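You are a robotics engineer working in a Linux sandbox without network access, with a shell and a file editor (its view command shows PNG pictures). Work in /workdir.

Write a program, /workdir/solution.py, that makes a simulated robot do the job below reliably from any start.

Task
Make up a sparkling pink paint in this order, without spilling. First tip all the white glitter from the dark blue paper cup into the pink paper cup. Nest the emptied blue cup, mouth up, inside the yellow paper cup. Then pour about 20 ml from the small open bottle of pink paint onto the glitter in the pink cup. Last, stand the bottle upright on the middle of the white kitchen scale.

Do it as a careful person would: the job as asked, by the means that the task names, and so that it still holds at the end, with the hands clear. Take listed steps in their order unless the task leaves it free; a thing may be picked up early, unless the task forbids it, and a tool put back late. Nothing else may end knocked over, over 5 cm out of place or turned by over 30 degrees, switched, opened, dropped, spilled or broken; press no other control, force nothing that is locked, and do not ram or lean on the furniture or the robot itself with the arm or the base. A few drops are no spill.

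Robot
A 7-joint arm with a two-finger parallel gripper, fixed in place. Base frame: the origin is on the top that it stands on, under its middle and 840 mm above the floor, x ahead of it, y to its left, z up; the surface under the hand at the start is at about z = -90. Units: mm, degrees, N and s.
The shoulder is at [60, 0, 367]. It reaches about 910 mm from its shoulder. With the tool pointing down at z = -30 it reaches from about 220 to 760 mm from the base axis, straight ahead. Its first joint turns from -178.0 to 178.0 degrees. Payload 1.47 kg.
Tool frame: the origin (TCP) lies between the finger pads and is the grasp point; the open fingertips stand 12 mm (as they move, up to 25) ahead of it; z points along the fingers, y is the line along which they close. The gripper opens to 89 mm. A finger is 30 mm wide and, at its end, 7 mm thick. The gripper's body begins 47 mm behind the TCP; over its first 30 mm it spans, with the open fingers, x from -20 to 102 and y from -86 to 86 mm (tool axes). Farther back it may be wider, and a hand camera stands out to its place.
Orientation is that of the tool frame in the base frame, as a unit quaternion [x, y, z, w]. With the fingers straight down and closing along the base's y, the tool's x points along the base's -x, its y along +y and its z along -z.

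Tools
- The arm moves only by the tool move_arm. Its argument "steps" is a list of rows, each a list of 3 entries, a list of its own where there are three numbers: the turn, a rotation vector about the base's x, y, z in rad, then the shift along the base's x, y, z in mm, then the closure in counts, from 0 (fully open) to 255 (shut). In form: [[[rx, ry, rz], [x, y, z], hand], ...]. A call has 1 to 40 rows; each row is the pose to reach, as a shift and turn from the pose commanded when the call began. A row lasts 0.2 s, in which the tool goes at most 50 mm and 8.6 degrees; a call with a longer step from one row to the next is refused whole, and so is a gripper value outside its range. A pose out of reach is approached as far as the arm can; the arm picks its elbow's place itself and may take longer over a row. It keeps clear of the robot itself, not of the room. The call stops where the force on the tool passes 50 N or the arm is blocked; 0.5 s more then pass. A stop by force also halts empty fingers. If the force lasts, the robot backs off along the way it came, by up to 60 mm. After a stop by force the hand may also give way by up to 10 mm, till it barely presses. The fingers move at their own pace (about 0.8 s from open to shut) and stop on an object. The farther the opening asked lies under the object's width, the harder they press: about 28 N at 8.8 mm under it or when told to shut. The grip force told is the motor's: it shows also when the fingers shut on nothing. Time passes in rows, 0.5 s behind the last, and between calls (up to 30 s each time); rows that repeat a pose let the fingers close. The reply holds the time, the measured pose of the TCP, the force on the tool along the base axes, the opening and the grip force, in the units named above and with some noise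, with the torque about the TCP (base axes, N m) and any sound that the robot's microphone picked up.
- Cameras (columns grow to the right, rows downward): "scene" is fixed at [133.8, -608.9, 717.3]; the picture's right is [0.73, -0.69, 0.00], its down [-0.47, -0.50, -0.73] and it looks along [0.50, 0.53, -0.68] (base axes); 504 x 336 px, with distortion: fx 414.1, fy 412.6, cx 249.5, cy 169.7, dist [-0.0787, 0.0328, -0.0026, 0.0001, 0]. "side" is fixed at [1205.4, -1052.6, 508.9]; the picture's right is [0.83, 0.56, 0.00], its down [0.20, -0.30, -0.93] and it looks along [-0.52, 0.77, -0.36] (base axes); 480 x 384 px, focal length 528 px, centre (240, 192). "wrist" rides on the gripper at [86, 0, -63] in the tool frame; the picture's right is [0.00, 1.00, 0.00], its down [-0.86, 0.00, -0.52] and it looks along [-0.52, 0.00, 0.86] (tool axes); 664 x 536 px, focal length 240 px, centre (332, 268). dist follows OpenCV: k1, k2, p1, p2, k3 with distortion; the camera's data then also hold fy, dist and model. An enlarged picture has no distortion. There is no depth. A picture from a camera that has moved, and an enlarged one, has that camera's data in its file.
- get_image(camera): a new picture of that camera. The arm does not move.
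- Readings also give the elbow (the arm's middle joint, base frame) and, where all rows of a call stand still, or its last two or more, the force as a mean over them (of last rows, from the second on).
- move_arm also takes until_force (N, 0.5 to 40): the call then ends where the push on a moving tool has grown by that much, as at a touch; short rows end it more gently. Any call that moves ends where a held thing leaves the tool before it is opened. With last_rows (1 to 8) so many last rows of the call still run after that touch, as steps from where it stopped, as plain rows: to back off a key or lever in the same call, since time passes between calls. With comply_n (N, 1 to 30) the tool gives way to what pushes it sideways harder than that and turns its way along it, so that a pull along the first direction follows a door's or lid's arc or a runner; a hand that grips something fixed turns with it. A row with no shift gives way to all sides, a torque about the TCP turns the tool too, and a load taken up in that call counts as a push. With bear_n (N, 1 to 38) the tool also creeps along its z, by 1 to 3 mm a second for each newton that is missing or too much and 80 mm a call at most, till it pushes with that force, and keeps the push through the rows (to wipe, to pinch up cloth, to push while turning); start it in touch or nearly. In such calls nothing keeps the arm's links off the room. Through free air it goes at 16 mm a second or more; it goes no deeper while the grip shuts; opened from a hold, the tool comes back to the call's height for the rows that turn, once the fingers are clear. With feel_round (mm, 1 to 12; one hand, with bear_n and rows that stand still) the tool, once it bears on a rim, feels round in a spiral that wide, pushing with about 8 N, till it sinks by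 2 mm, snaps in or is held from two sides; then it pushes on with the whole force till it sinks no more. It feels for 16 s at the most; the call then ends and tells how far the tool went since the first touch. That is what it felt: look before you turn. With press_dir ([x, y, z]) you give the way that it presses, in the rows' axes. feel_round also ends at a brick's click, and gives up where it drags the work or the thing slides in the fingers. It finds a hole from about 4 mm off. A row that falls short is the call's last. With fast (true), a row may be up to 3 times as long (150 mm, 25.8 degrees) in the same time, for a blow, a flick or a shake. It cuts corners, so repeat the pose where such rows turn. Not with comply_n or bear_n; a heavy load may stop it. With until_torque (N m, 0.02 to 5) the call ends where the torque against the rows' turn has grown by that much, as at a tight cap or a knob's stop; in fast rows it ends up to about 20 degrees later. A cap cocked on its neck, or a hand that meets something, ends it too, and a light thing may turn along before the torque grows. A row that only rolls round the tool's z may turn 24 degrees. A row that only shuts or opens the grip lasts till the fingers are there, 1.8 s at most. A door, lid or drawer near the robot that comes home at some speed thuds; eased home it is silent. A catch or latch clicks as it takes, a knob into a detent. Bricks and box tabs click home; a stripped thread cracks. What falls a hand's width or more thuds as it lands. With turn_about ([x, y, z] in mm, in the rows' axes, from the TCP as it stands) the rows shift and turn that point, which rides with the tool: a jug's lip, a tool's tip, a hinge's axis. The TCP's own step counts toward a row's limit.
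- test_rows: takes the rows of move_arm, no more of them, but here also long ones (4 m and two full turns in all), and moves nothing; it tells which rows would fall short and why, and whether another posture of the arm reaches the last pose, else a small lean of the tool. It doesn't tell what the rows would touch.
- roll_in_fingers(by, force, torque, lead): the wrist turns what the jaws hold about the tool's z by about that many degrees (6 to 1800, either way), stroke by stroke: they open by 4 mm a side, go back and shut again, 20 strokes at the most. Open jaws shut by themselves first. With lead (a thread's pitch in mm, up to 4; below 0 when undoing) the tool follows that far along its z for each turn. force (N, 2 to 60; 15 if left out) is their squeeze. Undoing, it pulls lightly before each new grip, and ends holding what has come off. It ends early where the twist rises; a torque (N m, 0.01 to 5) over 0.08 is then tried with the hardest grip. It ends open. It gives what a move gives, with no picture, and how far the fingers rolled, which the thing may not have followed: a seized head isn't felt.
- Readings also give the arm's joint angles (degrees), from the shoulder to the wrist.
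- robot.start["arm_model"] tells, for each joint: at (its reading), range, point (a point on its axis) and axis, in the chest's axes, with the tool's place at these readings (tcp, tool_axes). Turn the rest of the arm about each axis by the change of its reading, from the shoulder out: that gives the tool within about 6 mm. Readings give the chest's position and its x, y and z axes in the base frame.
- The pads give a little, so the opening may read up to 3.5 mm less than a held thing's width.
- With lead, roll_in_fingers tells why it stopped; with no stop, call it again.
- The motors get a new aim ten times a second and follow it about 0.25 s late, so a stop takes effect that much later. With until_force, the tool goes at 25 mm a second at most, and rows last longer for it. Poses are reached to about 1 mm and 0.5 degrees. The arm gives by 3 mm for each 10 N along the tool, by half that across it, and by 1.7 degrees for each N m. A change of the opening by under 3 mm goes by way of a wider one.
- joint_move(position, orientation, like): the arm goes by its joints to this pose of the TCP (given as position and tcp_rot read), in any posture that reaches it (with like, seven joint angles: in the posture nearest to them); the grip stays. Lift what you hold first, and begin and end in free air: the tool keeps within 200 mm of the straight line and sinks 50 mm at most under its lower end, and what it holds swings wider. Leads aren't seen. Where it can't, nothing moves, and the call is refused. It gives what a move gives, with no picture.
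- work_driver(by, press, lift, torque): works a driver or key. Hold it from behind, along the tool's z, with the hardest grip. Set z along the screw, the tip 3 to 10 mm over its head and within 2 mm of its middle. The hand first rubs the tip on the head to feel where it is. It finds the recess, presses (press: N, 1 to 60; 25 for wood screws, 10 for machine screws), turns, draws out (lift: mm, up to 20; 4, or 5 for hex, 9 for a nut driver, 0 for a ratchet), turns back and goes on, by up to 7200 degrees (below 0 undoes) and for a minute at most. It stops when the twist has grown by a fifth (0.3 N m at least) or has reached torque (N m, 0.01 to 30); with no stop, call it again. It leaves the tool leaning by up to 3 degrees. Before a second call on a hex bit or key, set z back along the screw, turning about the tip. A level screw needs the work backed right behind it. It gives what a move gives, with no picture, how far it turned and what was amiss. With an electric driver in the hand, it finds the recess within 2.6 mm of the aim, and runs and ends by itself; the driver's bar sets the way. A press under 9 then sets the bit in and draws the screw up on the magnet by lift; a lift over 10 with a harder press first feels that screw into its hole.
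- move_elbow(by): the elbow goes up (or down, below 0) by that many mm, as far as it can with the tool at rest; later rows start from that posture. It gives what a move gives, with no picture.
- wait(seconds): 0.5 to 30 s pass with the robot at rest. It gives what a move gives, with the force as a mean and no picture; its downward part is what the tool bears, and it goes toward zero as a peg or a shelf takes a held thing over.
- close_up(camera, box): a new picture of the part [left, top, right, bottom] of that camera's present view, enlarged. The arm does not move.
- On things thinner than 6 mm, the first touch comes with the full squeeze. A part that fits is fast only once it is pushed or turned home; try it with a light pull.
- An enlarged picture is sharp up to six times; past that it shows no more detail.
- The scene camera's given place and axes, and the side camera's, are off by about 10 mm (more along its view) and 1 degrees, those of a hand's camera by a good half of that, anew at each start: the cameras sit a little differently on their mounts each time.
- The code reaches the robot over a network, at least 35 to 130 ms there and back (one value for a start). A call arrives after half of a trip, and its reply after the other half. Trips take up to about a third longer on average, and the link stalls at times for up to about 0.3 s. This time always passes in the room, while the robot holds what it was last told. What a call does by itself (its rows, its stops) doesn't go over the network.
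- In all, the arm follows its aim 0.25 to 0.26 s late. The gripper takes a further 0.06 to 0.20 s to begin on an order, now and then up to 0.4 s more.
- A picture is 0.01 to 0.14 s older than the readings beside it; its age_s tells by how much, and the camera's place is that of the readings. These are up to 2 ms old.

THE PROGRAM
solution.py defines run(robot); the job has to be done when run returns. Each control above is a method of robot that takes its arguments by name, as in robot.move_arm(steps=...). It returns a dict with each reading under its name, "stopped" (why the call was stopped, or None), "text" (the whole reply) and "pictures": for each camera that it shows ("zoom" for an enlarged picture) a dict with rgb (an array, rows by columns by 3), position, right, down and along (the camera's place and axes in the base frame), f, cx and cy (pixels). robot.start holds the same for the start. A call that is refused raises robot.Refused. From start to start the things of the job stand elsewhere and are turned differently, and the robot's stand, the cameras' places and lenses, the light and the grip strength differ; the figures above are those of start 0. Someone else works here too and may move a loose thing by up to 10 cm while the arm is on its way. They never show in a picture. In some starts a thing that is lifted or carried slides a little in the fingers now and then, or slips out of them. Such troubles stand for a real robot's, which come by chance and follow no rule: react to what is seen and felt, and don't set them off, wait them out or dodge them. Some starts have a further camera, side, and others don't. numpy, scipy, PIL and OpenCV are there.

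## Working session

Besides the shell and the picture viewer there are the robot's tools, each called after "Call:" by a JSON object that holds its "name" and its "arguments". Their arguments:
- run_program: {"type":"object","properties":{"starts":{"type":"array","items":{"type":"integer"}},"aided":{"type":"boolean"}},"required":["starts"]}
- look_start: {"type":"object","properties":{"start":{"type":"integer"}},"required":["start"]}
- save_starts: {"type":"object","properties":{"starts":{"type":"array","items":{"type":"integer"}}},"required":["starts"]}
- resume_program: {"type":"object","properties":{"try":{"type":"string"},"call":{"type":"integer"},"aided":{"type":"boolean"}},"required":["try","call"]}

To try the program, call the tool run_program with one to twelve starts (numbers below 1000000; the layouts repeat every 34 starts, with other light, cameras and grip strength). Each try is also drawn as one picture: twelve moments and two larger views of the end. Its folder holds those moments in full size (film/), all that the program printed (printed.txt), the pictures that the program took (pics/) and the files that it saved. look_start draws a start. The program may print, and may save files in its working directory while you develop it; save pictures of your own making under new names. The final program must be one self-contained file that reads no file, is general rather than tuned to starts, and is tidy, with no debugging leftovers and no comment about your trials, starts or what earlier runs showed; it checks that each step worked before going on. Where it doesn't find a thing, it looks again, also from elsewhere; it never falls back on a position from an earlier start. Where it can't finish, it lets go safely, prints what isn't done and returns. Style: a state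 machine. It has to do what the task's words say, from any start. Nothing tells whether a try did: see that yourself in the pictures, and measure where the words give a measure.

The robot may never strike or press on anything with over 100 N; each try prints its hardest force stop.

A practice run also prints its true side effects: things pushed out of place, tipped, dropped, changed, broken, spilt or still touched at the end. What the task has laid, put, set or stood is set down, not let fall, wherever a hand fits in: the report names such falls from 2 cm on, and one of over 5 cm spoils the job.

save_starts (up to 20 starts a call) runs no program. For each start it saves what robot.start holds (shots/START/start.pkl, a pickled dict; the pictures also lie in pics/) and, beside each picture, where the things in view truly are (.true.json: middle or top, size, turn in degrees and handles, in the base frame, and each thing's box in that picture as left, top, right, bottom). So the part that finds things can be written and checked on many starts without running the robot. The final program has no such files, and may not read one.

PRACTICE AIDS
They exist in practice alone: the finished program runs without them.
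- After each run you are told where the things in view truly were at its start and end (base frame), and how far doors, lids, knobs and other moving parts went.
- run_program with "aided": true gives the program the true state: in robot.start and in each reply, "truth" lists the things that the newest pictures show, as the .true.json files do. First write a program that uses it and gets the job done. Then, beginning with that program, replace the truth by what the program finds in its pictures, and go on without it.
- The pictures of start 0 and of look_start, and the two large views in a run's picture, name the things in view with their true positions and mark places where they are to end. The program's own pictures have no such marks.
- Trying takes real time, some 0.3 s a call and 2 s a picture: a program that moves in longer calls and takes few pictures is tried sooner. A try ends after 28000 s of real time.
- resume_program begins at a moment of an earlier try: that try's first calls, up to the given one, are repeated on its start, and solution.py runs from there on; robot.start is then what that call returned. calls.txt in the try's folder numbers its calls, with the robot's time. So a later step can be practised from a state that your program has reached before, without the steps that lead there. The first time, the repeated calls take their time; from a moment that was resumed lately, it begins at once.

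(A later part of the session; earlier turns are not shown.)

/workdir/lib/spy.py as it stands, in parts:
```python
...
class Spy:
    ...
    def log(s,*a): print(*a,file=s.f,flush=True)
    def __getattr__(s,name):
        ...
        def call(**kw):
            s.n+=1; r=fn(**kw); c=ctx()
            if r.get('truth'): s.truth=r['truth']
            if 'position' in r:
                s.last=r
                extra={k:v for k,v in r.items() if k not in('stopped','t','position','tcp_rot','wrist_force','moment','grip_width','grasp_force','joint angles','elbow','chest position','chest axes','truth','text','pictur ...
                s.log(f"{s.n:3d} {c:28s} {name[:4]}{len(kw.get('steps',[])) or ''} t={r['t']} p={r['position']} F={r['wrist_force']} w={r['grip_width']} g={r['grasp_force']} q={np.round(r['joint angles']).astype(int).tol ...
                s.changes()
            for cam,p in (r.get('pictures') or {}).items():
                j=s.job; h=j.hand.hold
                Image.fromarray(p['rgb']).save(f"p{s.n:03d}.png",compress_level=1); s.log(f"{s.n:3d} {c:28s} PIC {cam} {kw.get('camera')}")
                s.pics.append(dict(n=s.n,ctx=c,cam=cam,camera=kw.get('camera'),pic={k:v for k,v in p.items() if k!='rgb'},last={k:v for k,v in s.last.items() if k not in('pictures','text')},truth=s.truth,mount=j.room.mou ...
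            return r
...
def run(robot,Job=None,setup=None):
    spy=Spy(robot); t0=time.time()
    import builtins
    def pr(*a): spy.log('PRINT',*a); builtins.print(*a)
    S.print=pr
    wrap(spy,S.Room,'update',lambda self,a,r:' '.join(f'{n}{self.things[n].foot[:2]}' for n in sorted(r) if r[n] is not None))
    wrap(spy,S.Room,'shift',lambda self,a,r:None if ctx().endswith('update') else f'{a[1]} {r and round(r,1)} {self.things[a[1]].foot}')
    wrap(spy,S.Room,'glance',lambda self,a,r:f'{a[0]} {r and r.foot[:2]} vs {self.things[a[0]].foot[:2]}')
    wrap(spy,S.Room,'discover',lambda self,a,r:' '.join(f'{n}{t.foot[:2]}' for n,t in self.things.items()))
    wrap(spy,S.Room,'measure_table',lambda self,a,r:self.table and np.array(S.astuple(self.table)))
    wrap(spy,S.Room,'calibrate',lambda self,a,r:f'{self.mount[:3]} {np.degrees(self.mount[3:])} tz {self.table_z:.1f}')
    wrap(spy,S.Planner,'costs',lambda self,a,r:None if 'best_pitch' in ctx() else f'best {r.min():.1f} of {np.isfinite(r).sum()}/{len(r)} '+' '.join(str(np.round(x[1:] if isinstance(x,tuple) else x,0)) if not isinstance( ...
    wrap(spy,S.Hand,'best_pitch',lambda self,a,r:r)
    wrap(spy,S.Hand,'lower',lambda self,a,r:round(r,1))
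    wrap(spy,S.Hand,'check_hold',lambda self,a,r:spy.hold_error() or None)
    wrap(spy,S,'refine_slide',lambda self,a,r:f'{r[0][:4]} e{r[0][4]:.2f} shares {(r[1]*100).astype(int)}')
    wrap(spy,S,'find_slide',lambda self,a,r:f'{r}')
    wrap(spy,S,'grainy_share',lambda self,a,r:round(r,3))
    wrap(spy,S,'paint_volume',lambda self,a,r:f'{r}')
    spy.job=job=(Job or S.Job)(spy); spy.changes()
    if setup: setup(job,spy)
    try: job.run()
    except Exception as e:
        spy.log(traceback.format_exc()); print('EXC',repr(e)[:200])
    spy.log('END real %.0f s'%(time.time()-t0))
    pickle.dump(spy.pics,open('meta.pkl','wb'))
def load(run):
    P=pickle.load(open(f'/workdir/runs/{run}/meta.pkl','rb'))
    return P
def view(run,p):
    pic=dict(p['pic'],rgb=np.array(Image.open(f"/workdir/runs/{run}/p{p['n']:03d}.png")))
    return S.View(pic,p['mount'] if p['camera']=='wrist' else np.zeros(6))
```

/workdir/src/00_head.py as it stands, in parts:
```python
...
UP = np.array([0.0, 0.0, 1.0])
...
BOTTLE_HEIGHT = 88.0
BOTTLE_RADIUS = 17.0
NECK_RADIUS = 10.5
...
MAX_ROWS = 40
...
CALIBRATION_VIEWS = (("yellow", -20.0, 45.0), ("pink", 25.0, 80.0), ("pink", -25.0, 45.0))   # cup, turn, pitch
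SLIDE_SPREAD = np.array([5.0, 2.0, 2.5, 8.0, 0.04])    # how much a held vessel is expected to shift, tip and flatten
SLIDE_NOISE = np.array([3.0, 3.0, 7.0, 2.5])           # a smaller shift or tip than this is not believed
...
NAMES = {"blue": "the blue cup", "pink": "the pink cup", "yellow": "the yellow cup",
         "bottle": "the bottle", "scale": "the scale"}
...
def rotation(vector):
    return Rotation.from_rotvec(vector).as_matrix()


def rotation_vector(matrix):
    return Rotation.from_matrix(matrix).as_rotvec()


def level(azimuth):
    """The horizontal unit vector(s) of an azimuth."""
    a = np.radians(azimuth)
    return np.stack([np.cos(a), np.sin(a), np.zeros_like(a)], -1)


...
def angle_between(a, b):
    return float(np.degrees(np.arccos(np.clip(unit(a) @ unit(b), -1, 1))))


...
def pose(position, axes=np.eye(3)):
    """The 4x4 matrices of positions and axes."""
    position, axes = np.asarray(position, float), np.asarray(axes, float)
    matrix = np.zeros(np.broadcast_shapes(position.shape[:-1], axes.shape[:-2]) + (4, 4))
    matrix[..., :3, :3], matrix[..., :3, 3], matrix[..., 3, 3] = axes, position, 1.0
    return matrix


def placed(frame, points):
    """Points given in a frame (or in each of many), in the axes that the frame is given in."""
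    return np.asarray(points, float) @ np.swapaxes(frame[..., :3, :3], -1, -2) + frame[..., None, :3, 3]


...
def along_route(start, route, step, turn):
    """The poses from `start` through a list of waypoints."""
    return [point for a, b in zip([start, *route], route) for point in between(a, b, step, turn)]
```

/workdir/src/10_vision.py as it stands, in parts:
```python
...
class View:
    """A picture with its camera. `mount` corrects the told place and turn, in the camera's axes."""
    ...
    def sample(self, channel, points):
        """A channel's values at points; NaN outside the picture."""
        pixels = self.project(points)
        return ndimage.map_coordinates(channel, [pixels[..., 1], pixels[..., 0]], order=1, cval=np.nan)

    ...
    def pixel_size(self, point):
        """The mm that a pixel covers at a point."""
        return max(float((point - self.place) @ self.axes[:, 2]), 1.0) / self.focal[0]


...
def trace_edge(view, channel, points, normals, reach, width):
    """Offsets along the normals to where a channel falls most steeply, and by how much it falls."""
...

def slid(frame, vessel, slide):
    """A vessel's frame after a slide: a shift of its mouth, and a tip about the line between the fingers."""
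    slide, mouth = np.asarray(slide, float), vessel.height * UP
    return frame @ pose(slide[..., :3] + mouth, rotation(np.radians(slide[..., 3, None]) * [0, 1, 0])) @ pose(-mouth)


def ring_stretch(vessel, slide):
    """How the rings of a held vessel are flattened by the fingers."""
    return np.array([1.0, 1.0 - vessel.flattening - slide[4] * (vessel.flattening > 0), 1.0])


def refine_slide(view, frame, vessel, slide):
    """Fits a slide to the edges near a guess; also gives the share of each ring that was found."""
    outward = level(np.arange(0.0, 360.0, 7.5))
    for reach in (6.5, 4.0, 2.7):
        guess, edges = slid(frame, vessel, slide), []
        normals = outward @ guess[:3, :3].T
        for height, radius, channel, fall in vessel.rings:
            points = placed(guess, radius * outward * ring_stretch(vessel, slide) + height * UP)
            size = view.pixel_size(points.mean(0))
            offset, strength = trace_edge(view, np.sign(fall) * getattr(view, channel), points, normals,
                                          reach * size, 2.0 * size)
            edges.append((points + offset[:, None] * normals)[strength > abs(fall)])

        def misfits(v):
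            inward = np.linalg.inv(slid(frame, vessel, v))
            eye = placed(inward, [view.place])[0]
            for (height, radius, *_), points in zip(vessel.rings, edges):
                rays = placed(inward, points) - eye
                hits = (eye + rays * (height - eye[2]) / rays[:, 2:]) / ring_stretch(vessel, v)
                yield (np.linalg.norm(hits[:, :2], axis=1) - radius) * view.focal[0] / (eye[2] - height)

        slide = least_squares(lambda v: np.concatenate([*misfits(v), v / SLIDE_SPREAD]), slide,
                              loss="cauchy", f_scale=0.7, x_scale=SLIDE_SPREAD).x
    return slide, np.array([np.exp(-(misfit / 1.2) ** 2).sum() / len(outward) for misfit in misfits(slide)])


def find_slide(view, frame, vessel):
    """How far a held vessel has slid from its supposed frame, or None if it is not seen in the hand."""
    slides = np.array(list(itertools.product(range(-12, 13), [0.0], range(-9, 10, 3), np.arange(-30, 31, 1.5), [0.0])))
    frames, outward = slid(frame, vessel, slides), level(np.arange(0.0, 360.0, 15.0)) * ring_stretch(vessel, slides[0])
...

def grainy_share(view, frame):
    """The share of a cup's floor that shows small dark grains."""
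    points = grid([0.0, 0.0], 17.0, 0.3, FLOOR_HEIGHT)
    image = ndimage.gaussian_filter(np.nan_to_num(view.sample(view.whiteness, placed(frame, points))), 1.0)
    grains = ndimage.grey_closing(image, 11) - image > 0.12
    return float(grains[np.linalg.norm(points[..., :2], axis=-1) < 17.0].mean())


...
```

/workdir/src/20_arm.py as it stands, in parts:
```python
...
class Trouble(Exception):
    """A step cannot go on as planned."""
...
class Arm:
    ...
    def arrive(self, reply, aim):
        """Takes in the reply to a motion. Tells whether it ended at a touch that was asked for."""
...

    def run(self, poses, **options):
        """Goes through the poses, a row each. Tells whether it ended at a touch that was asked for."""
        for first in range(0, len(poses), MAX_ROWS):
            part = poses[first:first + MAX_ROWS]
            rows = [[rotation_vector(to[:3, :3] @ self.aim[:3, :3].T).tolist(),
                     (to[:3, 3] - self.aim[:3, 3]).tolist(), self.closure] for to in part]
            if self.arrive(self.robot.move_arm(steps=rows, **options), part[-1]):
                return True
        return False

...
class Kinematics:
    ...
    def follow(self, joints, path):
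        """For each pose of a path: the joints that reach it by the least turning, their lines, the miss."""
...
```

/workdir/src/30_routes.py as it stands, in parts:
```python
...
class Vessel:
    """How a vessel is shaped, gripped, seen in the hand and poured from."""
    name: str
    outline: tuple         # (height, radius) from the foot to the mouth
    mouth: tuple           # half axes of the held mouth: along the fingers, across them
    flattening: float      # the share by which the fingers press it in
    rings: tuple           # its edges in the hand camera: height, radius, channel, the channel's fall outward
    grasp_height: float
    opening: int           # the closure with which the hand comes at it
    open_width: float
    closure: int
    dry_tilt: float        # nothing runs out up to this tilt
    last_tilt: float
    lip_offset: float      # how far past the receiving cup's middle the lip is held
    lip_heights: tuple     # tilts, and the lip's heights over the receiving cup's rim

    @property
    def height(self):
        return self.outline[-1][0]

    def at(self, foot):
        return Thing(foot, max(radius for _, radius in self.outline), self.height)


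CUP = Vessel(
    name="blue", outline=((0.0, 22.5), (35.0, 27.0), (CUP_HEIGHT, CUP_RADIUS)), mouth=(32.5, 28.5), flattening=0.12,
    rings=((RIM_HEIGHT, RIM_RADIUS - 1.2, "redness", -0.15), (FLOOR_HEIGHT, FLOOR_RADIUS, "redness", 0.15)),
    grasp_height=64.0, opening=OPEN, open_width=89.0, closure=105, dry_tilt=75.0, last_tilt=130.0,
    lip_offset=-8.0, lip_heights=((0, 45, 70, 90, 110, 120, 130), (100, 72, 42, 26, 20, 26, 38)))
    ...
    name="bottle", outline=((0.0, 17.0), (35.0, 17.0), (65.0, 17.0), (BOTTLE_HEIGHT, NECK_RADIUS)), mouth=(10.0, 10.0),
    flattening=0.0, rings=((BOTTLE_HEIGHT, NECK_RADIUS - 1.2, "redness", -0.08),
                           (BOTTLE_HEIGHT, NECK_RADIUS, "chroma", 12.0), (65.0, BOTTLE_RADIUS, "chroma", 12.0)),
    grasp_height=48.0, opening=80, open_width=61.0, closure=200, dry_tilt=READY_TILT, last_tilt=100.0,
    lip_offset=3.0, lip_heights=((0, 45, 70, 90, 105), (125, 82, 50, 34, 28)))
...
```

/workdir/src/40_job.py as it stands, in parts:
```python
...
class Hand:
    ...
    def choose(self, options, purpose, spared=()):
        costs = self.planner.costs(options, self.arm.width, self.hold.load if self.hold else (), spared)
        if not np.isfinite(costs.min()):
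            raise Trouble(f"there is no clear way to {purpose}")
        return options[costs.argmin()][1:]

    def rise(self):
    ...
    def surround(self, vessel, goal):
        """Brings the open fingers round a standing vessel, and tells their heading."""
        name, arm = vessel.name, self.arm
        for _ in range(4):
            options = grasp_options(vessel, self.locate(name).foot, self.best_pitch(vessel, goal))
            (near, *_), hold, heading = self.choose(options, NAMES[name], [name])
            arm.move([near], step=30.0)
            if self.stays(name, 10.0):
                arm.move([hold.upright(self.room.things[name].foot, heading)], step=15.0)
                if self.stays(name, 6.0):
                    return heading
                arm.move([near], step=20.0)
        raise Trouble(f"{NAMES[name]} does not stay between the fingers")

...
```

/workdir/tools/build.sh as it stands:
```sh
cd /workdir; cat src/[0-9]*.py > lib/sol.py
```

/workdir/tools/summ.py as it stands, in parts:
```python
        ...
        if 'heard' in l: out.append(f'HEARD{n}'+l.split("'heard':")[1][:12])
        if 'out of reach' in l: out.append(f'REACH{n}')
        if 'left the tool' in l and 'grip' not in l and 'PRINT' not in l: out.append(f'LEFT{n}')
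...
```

```bash
cd /workdir; python3 - <<'E'
def rep(a,b):
    global s
    assert s.count(a)==1,(s.count(a),a)
    s=s.replace(a,b)
p='src/10_vision.py'; s=open(p).read()
a=s.index("def slid("); b=s.index("def grainy_share")
s=s[:a]+'''def slid(frame, vessel, slide):
    """A vessel's frame after a slide: a shift (x, y, z) of its mouth, then a tip about x and y there."""
    slide, mouth = np.asarray(slide, float), vessel.height * UP
    tip = rotation(np.radians(slide[..., 3:5]) @ np.eye(2, 3))
    return frame @ pose(slide[..., :3] + mouth, tip) @ pose(-mouth)


def flattened(vessel, slide):
    """The stretch of a held vessel's rings; a slide's last entry is added to the usual flattening."""
    return np.array([1.0, 1.0 - vessel.flattening - slide[5], 1.0])


def search_slide(view, frame, vessel, slides, rings):
    """The one of many slides that lays some of the vessel's rings best on the picture's edges."""
    slides = np.array(list(itertools.product(*slides)), float)
    frames, outward = slid(frame, vessel, slides), level(np.arange(0.0, 360.0, 10.0)) * flattened(vessel, slides[0])
    score = -0.01 * np.sum((slides / vessel.play) ** 2, 1)
    for height, radius, channel, fall in rings:
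        inside, outside = (view.sample(getattr(view, channel), placed(frames, (radius + d) * outward + height * UP))
                           for d in (-1.0, 1.0))
        score += np.tanh(np.nan_to_num(inside - outside) / (2 * fall)).mean(1)
    return slides[score.argmax()]


def refine_slide(view, frame, vessel, slide):
    """Fits a slide to the edges near a guess; also gives the share of each ring that was found."""
    outward = level(np.arange(0.0, 360.0, 7.5))
    for reach in (6.5, 4.0, 2.7):
        guess, edges = slid(frame, vessel, slide), []
        normals = outward @ guess[:3, :3].T
        for height, radius, channel, fall in vessel.rings:
            points = placed(guess, radius * outward * flattened(vessel, slide) + height * UP)
            size = view.pixel_size(points.mean(0))
            offset, strength = trace_edge(view, np.sign(fall) * getattr(view, channel), points, normals,
                                          reach * size, 2.0 * size)
            edges.append((points + offset[:, None] * normals)[strength > abs(fall)])

        def misfits(v):
            inward = np.linalg.inv(slid(frame, vessel, v))
            eye = placed(inward, [view.place])[0]
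            for (height, radius, *_), points in zip(vessel.rings, edges):
                rays = placed(inward, points) - eye
                hits = (eye + rays * (height - eye[2]) / rays[:, 2:]) / flattened(vessel, v)
                yield (np.linalg.norm(hits[:, :2], axis=1) - radius) * view.focal[0] / (eye[2] - height)

        slide = least_squares(lambda v: np.concatenate([*misfits(v), v / vessel.play]), slide,
                              loss="cauchy", f_scale=0.7, x_scale=vessel.play).x
    return slide, np.array([np.exp(-(misfit / 1.2) ** 2).sum() / len(outward) for misfit in misfits(slide)])


def find_slide(view, frame, vessel):
    """How far a held vessel has slid from its supposed frame, or None if it is not seen in the hand."""
    shifts, tips = (range(-12, 13), range(-4, 5), range(-9, 10, 3)), (range(-12, 13), range(-30, 31))
    mouth = search_slide(view, frame, vessel, [*shifts, [0], [0], [0]], vessel.rings[:-1])
    whole = search_slide(view, frame, vessel, [*mouth[:3, None], *tips, [0]], vessel.rings[-1:])
    fits = [refine_slide(view, frame, vessel, guess) for guess in (whole, np.zeros(6))]
    slide, shares = max(fits, key=lambda fit: fit[1].sum() - 0.01 * np.sum((fit[0] / vessel.play) ** 2))
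    seen = shares.mean() > 0.35 and shares.min() > 0.15 and np.abs(slide[:3]).max() < 12.0
    return slide[:5] if seen else None


'''+s[b:]
open(p,'w').write(s)
p='src/00_head.py'; s=open(p).read()
a=s.index("SLIDE_SPREAD"); b=s.index("\nCUPS =")
s=s[:a]+"SLIDE_NOISE = np.array([3.0, 3.0, 7.0, 3.0, 2.5])   # a smaller slide between the fingers is not believed\n"+s[b:]
open(p,'w').write(s)
p='src/30_routes.py'; s=open(p).read()
rep("""    rings: tuple   ""","""    play: tuple            # how far it tends to shift (x, y, z), tip (x, y) and flatten further between them
    rings: tuple   """)
rep("""mouth=(32.5, 28.5), flattening=0.12,
""","""mouth=(32.5, 28.5),
    flattening=0.1, play=(5.0, 2.0, 2.5, 4.0, 8.0, 0.04),
""")
rep("""    flattening=0.0, rings=((BOTTLE_HEIGHT, NECK_RADIUS - 1.2, "redness", -0.08),
                           (BOTTLE_HEIGHT, NECK_RADIUS, "chroma", 12.0), (65.0, BOTTLE_RADIUS, "chroma", 12.0)),
""","""    flattening=0.0, play=(5.0, 2.0, 2.5, 0.1, 8.0, 0.001),
    rings=((BOTTLE_HEIGHT, NECK_RADIUS - 1.2, "redness", -0.08), (BOTTLE_HEIGHT, NECK_RADIUS, "chroma", 12.0),
           (65.0, BOTTLE_RADIUS, "chroma", 12.0)),
""")
open(p,'w').write(s)
p='src/20_arm.py'; s=open(p).read()
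rep('''    def run(self, poses, **options):''','''    def rows(self, poses):
        return [[rotation_vector(to[:3, :3] @ self.aim[:3, :3].T).tolist(), (to[:3, 3] - self.aim[:3, 3]).tolist(),
                 self.closure] for to in poses]

    def can_follow(self, route):
        """Whether the robot itself finds a route within its reach."""
        rows = self.rows(along_route(self.aim, route, 70.0, 20.0)[:MAX_ROWS])
        return "every row is in reach" in self.robot.test_rows(steps=rows)["text"]

    def run(self, poses, **options):''')
rep('''            rows = [[rotation_vector(to[:3, :3] @ self.aim[:3, :3].T).tolist(),
                     (to[:3, 3] - self.aim[:3, 3]).tolist(), self.closure] for to in part]
            if self.arrive(self.robot.move_arm(steps=rows, **options), part[-1]):''','''            if self.arrive(self.robot.move_arm(steps=self.rows(part), **options), part[-1]):''')
open(p,'w').write(s)
p='src/40_job.py'; s=open(p).read()
rep('''        costs = self.planner.costs(options, self.arm.width, self.hold.load if self.hold else (), spared)
        if not np.isfinite(costs.min()):
            raise Trouble(f"there is no clear way to {purpose}")
        return options[costs.argmin()][1:]
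''','''        """The best of the options that stays clear of the room and that the robot can follow."""
        costs = self.planner.costs(options, self.arm.width, self.hold.load if self.hold else (), spared)
        for index in np.argsort(costs)[:20]:
            if np.isfinite(costs[index]) and self.arm.can_follow(options[index][1]):
                return options[index][1:]
        raise Trouble(f"there is no clear way to {purpose}")
''')
rep('''self.choose(options, NAMES[name], [name])''','''self.choose(options, f"take {NAMES[name]}", [name])''')
open(p,'w').write(s)
p='lib/spy.py'; s=open(p).read()
rep("{r[0][:4]} e{r[0][4]:.2f}","{r[0][:5]} e{r[0][5]:.2f}")
rep("""            if 'position' in r:""","""            if name=='test_rows' and 'every row is in reach' not in r['text']: s.log(f"{s.n:3d} {c:28s} TEST",r['text'][:300])
            if 'position' in r:""")
open(p,'w').write(s)
p='tools/summ.py'; s=open(p).read()
rep("        if 'out of reach' in l: out.append(f'REACH{n}')","        if ' TEST ' in l: out.append(f'TEST{n}')\n        elif 'out of reach' in l: out.append(f'REACH{n}')")
open(p,'w').write(s)
E
sh tools/build.sh
cat > tools/t_hold.py <<'E'
import sys,pickle,time,os,glob; sys.path.insert(0,'/workdir/lib')
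import numpy as np, sol as S, spy
from scipy.spatial.transform import Rotation as R
np.set_printoptions(precision=1,suppress=True,linewidth=200)
exec(os.environ.get('X',''))
which=sys.argv[1]; E=[]; ves=S.CUP if which=='blue' else S.BOTTLE; none=0
last=[]
rs=S.refine_slide
def rs2(*a): r=rs(*a); last.append(r); return r
S.refine_slide=rs2
for run in sum((sorted(glob.glob('runs/'+a+'*')) for a in sys.argv[2:]),[]):
    run=run[5:]; old=os.path.exists(f'runs/{run}/pics.pkl'); P=pickle.load(open(f'runs/{run}/pics.pkl','rb')) if old else spy.load(run); o=[]
    for p in P:
        if not p['grip'] or p['cam']!='wrist' or not p['truth'] or p['grip'][0]!=which: continue
        v=S.View(p['pic'],p['mount']) if old else spy.view(run,p)
        L=p['last']; fr0=S.pose(L['position'],R.from_quat(L['tcp_rot']).as_matrix())@np.linalg.inv(p['grip'][1])
        last.clear(); s=S.find_slide(v,fr0,ves)
        if s is None: o.append(f"{p['n']}:None{[(r[1]*100).astype(int).tolist() for r in last]}"); none+=1; continue
        sh=[r[1] for r in last if np.all(r[0][:5]==s)][0]
        fr=S.slid(fr0,ves,s); mid=S.placed(fr,[[0,0,ves.height/2]])[0]
        t=min([t for t in p['truth'] if t['name']==('paper cup' if which=='blue' else 'paint bottle')],key=lambda t:np.linalg.norm(t['centre']-mid))
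        e=[*(t['centre']-mid)@fr[:3,:3],t.get('tilt',0)-S.angle_between(fr[:3,2],S.UP),t.get('tilt',0),*s,sh.mean()*100]; E.append(e)
        if np.any(np.abs(s)>S.SLIDE_NOISE) or np.abs(e[:4]).max()>3.5: o.append(f"{p['n']}:{s} err{np.array(e[:4])} t{e[4]} s{e[-1]:.0f}")
    if o: print(run,*o,sep='\n    ')
E=np.array(E)
for m in(E[:,4]<30,E[:,4]>=30): print(m.sum(),'err mean',E[m,:4].mean(0),'sd',E[m,:4].std(0),'max',np.abs(E[m,:4]).max(0),'slide med',np.median(E[m,5:10],0),'share',np.percentile(E[m,-1],[0,10,50]))
print('none',none)
E
time python3 tools/t_hold.py blue 024; python3 tools/t_hold.py bottle 024 020
```

```text
024_start0
    29:[ 2.2  0.8 -4.2  1.2  0.8] err[-0.2  0.2  3.7 -1.4] t0 s62
024_start10
    36:[-1.6 -1.   3.6  0.9 -2.4] err[-0.7  1.  -3.9  1.6] t54 s52
    46:[-0.9 -0.9  5.4  1.  -2.5] err[-1.8  0.9 -5.8  0.4] t24 s57
    52:[-1.5 -1.5  3.3  0.8 -1.3] err[ 0.1  1.2 -3.7 -0.5] t1 s56
    56:[-1.3 -0.9  3.9  0.8 -1.4] err[-0.4  0.8 -4.6 -0.5] t1 s57
024_start11
    35:[-0.3  0.6  4.6 -1.3 -1.2] err[ 0.3 -0.  -4.2  0.8] t54 s54
024_start12
    31:[-4.1  2.4 -1.2 -3.5 -5.4] err[ 0.5 -0.4 -2.  -0.6] t6 s50
    35:[-4.   0.9 -0.7 -4.8 -9.1] err[-1.2 -0.5 -4.2  0.5] t49 s47
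    42:[ 1.5 -1.5  5.3 -3.1 -3.3] err[-2.9  0.7 -8.   2.6] t7 s46
    43:[ 0.7 -0.7  4.5 -3.9 -4.2] err[-2.7  0.5 -7.2  1.4] t7 s41
    45:[ 1.  -2.1  5.7 -3.  -3.2] err[-3.2  1.3 -8.5  2.6] t7 s47
    46:[ 1.  -2.1  5.4 -3.  -3.3] err[-3.2  1.3 -8.2  2.5] t7 s45
    47:[ 1.8 -1.3  1.7 -3.7 -2. ] err[-2.8  0.8 -4.6  2.6] t7 s46
    48:[ 1.2 -2.2  5.5 -2.9 -3.2] err[-3.3  1.4 -8.3  2.6] t7 s46
    50:[ 0.6 -1.9  4.5 -3.  -4.1] err[-2.6  1.9 -6.7  1.8] t7 s43
    52:[-2.8 -0.3 -0.9 -4.8 -5.4] err[-0.9  0.9 -1.7  1.8] t9 s39
024_start5
    31:[2.  0.  2.6 1.5 0.6] err[-0.9  0.8 -3.6 -1.6] t0 s66
    41:[ 0.4  2.   2.7 -0.4 -1. ] err[-0.6 -0.8 -3.6  0.3] t1 s69
63 err mean [-0.6  0.2 -1.6 -0.2] sd [1.1 0.9 2.9 1.2] max [3.3 1.9 8.5 2.6] slide med [ 0.5 -0.4  0.9  0.4 -1. ] share [38.8 46.5 63.2]
10 err mean [-0.4 -0.2 -2.3  1. ] sd [0.7 0.7 1.5 0.4] max [1.8 1.2 4.2 1.6] slide med [-0.3  0.6  1.   0.5 -1.3] share [46.6 47.6 53.7]
none 0
024_start5
    76:None[[10, 25, 93], [11, 46, 89]]
020_start7
    84:[ 0.   0.4 -0.5  0.   4.2] err[ 0.6 -0.2 -0.1 -0.1] t4 s75
75 err mean [ 0.3 -0.3 -0.  -0.8] sd [0.7 0.7 0.9 0.4] max [1.9 1.7 2.8 1.9] slide med [ 0.3  0.5 -0.4 -0.   0.7] share [60.  62.3 71. ]
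20 err mean [ 0.2 -0.1  0.1 -0.8] sd [0.5 0.8 1.1 0.6] max [1.2 2.1 3.2 2.7] slide med [ 0.3  0.1 -0.3 -0.   0.8] share [59.8 60.3 64.8]
none 1
real	0m13.914s
user	0m13.861s
sys	0m0.120s
```

```bash
cd /workdir; sed -i 's/seen = shares.mean() > 0.35 and shares.min() > 0.15 and/seen = shares.mean() > 0.3 and min(shares[:-1].mean(), shares[-1]) > 0.15 and/' src/10_vision.py; sh tools/build.sh
for z in 1.5 0.8; do for r in 29.9 30.4; do echo z $z r $r; X="S.CUP=S.replace(S.CUP,play=(5,2,$z,4,8,.04),rings=((70.5,$r,'redness',-.15),S.CUP.rings[1]))" python3 tools/t_hold.py blue 024 | tail -3; done; done
```

```text
z 1.5 r 29.9
63 err mean [-0.6  0.2 -1.5 -0.2] sd [1.1 0.8 2.6 1.2] max [3.2 1.8 8.5 2.7] slide med [ 0.4 -0.6  1.1  0.4 -1. ] share [38.6 46.7 63.1]
10 err mean [-0.4 -0.3 -2.6  1. ] sd [0.8 0.6 1.4 0.4] max [1.8 1.2 4.3 1.6] slide med [-0.3  0.6  1.8  0.3 -1.2] share [46.1 47.2 52.8]
none 0
z 1.5 r 30.4
63 err mean [-0.4  0.1 -0.9 -0.3] sd [1.  0.9 2.6 1.2] max [3.  1.9 7.6 2.9] slide med [ 0.  -0.5  0.1  0.1 -1. ] share [40.4 47.7 64.9]
10 err mean [-0.1 -0.2 -1.1  0.3] sd [0.9 0.7 1.2 1.9] max [1.8 1.5 2.9 5. ] slide med [-0.3  0.3  0.5  0.2 -1.1] share [30.2 48.7 52.7]
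none 0
z 0.8 r 29.9
62 err mean [-0.5  0.1 -1.1 -0.3] sd [0.9 0.8 2.  1.3] max [2.9 1.7 5.8 3. ] slide med [ 0.4 -0.5  0.6  0.4 -0.8] share [34.6 45.2 63.1]
9 err mean [-0.4 -0.3 -2.3  0.9] sd [0.8 0.7 1.1 0.6] max [1.8 1.6 3.9 1.6] slide med [-0.2  0.7  2.4  0.5 -0.9] share [47.4 48.1 53.1]
none 2
z 0.8 r 30.4
63 err mean [-0.4  0.2 -0.9 -0.3] sd [1.  0.9 2.4 1.3] max [2.7 1.9 7.2 2.8] slide med [-0.  -0.6  0.1  0.1 -1.1] share [40.3 47.5 63.8]
9 err mean [-0.3 -0.1 -0.9  0.9] sd [0.7 0.6 1.  0.5] max [1.4 1.2 2.6 1.5] slide med [-0.3  0.6  0.5  0.4 -1.2] share [50.3 50.6 52.8]
none 1
```

```bash
cd /workdir; sed -i 's/play=(5.0, 2.0, 2.5, 4.0, 8.0, 0.04)/play=(5.0, 2.0, 1.5, 4.0, 8.0, 0.04)/; s/(RIM_HEIGHT, RIM_RADIUS - 1.2, "redness", -0.15)/(RIM_HEIGHT, RIM_RADIUS - 0.7, "redness", -0.15)/' src/30_routes.py; sh tools/build.sh; grep -v refine runs/024_start12/log.txt | sed -n '/take_bottle\/take\/grip/,$p' | cut -c1-180
```

```text
108 take_bottle/take/grip/set_fingers move1 t=162.1 p=[601.3, 143.5, -41.0] F=[0.9, -0.3, -0.2] w=33.0 g=23.3 q=[49, 81, -10, 89, 86, -42, -11]  
109 take_bottle/take/grip/wait   wait t=163.2 p=[601.3, 143.5, -41.0] F=[-0.1, -0.2, 1.3] w=33.0 g=23.8 q=[49, 81, -10, 89, 86, -42, -11]  
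110 take_bottle/take/grip/wait   wait t=164.3 p=[601.3, 143.5, -41.0] F=[0.4, -0.8, -0.3] w=33.0 g=23.6 q=[49, 81, -10, 89, 86, -42, -11]  
111 take_bottle/take             move15 t=167.9 p=[598.8, 143.6, 78.2] F=[-0.7, 0.3, -0.4] w=33.0 g=23.7 q=[50, 60, -12, 106, 88, -42, -18]  
        truth: bottle[597, 144, 73, 0]
112 take_bottle/take/check_hold  PIC wrist wrist
      [find_slide] [ 0.7  0.4 -0.2  0.5]
      [check_hold] HOLDERR [ 0.9  1.4 -0.9] tilt 0 vs 0
      [costs] best 0.1 of 61/99 
113 pour_paint/begin_pour/locate/look move7 t=171.1 p=[408.1, 338.6, 83.1] F=[0.4, 0.4, -0.5] w=32.0 g=24.0 q=[61, 49, -2, 143, 30, -64, 9]  
        truth: bottle[406, 338, 78, 0]
114 pour_paint/begin_pour/locate/look PIC wrist wrist
      [update] blue[297.8 493.7] pink[521.  394.2]
115 pour_paint/begin_pour/glance/enlarged PIC zoom scene
      [glance] pink [514.3 407.2] vs [521.  394.2]
      [costs] best 1.1 of 102/264 [ 56. -20.  -0.   0.]
116 pour_paint/begin_pour        move4 t=173.6 p=[518.4, 395.5, 68.2] F=[-0.3, 0.0, -0.2] w=32.0 g=24.0 q=[37, 56, -8, 119, -28, -52, 10]  
        truth: bottle[517, 394, 63, 0]
117 pour_paint/begin_pour/tilt   move25 t=180.0 p=[530.5, 427.6, 34.9] F=[-0.5, 0.4, -1.0] w=32.0 g=23.9 q=[86, 71, -51, 90, 59, 38, 107]  
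        truth: bottle[531, 433, 34, 55]
118 pour_paint/begin_pour/check_hold PIC wrist wrist
      [find_slide] [-0.9 -0.4 -1.2  0.3]
      [check_hold] HOLDERR [-0.7  0.6 -1.4] tilt 55 vs 55
      [shift] pink 0.3 [521.2 394.5 -89.3]
      [costs] best 1.0 of 1/1 
119 pour_paint/begin_pour/tilt   move2 t=181.5 p=[530.6, 428.1, 34.9] F=[0.5, -0.1, 0.1] w=32.0 g=24.3 q=[86, 71, -51, 90, 59, 38, 107]  
120 pour_paint                   move14 t=184.9 p=[529.3, 426.1, 34.5] F=[-0.5, -0.9, -0.5] w=32.0 g=23.4 q=[85, 68, -47, 91, 54, 35, 109]  
        truth: bottle[530, 432, 33, 55]
121 pour_paint/wait              wait t=188.6 p=[529.5, 426.4, 34.8] F=[-0.9, -1.0, 0.5] w=32.0 g=24.0 q=[84, 68, -47, 91, 55, 35, 109]  
122 pour_paint/end_pour/tilt     move23 t=193.9 p=[516.2, 392.6, 66.2] F=[0.1, -0.7, -0.3] w=32.0 g=24.0 q=[42, 58, -13, 119, -29, -54, 15]  
        truth: bottle[515, 391, 61, 0]
      [costs] best 0.1 of 59/99 
123 check_paint/locate/look      move4 t=195.5 p=[408.4, 341.5, 80.5] F=[0.3, -0.4, -0.6] w=32.0 g=24.2 q=[67, 50, -7, 143, 29, -62, 13]  
        truth: bottle[406, 341, 75, 0]
124 check_paint/locate/look      PIC wrist wrist
      [update] blue[298.  493.9] pink[521.5 394.3]
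125 check_paint/enlarged         PIC zoom wrist
      [paint_volume] 18.724999999999998
PRINT The pink cup holds 18.7 ml of paint.
      [costs] best 1.6 of 18/99 
126 stand_bottle/locate/look     move6 t=198.1 p=[196.9, 320.8, 69.0] F=[0.3, 0.0, -2.2] w=32.0 g=24.0 q=[90, 54, 16, 144, 76, -70, 17]  
        truth: bottle[195, 320, 64, 0]
127 stand_bottle/locate/look     PIC wrist wrist
      [update] blue[298.3 493.6] pink[520.9 394.1] scale[413.8 232. ]
      [costs] best 2.3 of 1/11 -42.0
128 stand_bottle/hover           move8 t=200.8 p=[413.9, 231.5, 62.6] F=[0.2, -0.1, 0.0] w=31.6 g=23.7 q=[58, 62, 8, 103, 110, -65, -15]  
        truth: bottle[412, 234, 57, 0]
129 stand_bottle/hover/check_hold PIC wrist wrist
      [find_slide] [-0.5  0.3 -0.9  0.1]
      [check_hold] HOLDERR [-0.1  0.4 -1.3] tilt 0 vs 0
      [shift] scale None [413.8 232.  -89.3]
130 stand_bottle/lower           move5 t=203.0 p=[414.1, 232.2, -5.3] F=[-0.4, 0.0, -1.0] w=31.6 g=23.8 q=[59, 74, 8, 94, 108, -64, -11]  
        truth: bottle[411, 235, -11, 4]
131 stand_bottle/lower           move9 t=204.9 p=[415.3, 231.2, -21.3] F=[0.2, -0.1, 0.4] w=31.6 g=23.8 q=[59, 77, 7, 91, 107, -64, -11] stopped in row 6: the force on the tool cha
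        truth: bottle[412, 234, -27, 4]
      [lower] 1.7
132 stand_bottle/let_go/set_fingers move1 t=206.1 p=[415.3, 231.2, -21.4] F=[0.3, 1.0, -0.9] w=60.7 g=0.0 q=[59, 77, 7, 91, 107, -64, -11]  
        truth: bottle[409, 236, -28, 0]
133 check_bottle/rise            move5 t=207.9 p=[415.7, 230.6, 89.4] F=[-0.8, 0.8, -0.4] w=60.7 g=0.0 q=[56, 58, 10, 106, 110, -66, -16]  
      [costs] best 0.6 of 76/99 
134 check_bottle/locate/look     move7 t=210.1 p=[317.3, 227.1, 81.5] F=[-0.1, -0.1, -0.2] w=60.7 g=0.0 q=[58, 32, 14, 160, 60, -46, 10]  
135 check_bottle/locate/look     PIC wrist wrist
      [update] bottle[409.3 235.9] pink[521.5 394. ] scale[415.3 231. ]
      [costs] best 0.6 of 43/99 
136 check_bottle/locate/look     move2 t=211.7 p=[262.0, 221.3, 148.5] F=[0.4, 0.0, -0.2] w=60.7 g=0.0 q=[66, 13, 23, 163, 91, -40, -7]  
137 check_bottle/locate/look     PIC wrist wrist
      [update] blue[298.4 494. ] bottle[409.2 236.2] pink[521.5 394.3] scale[415.3 231.2]
PRINT The bottle stands 8 mm from the middle of the pan.
PRINT The job is done.
END real 602 s
```

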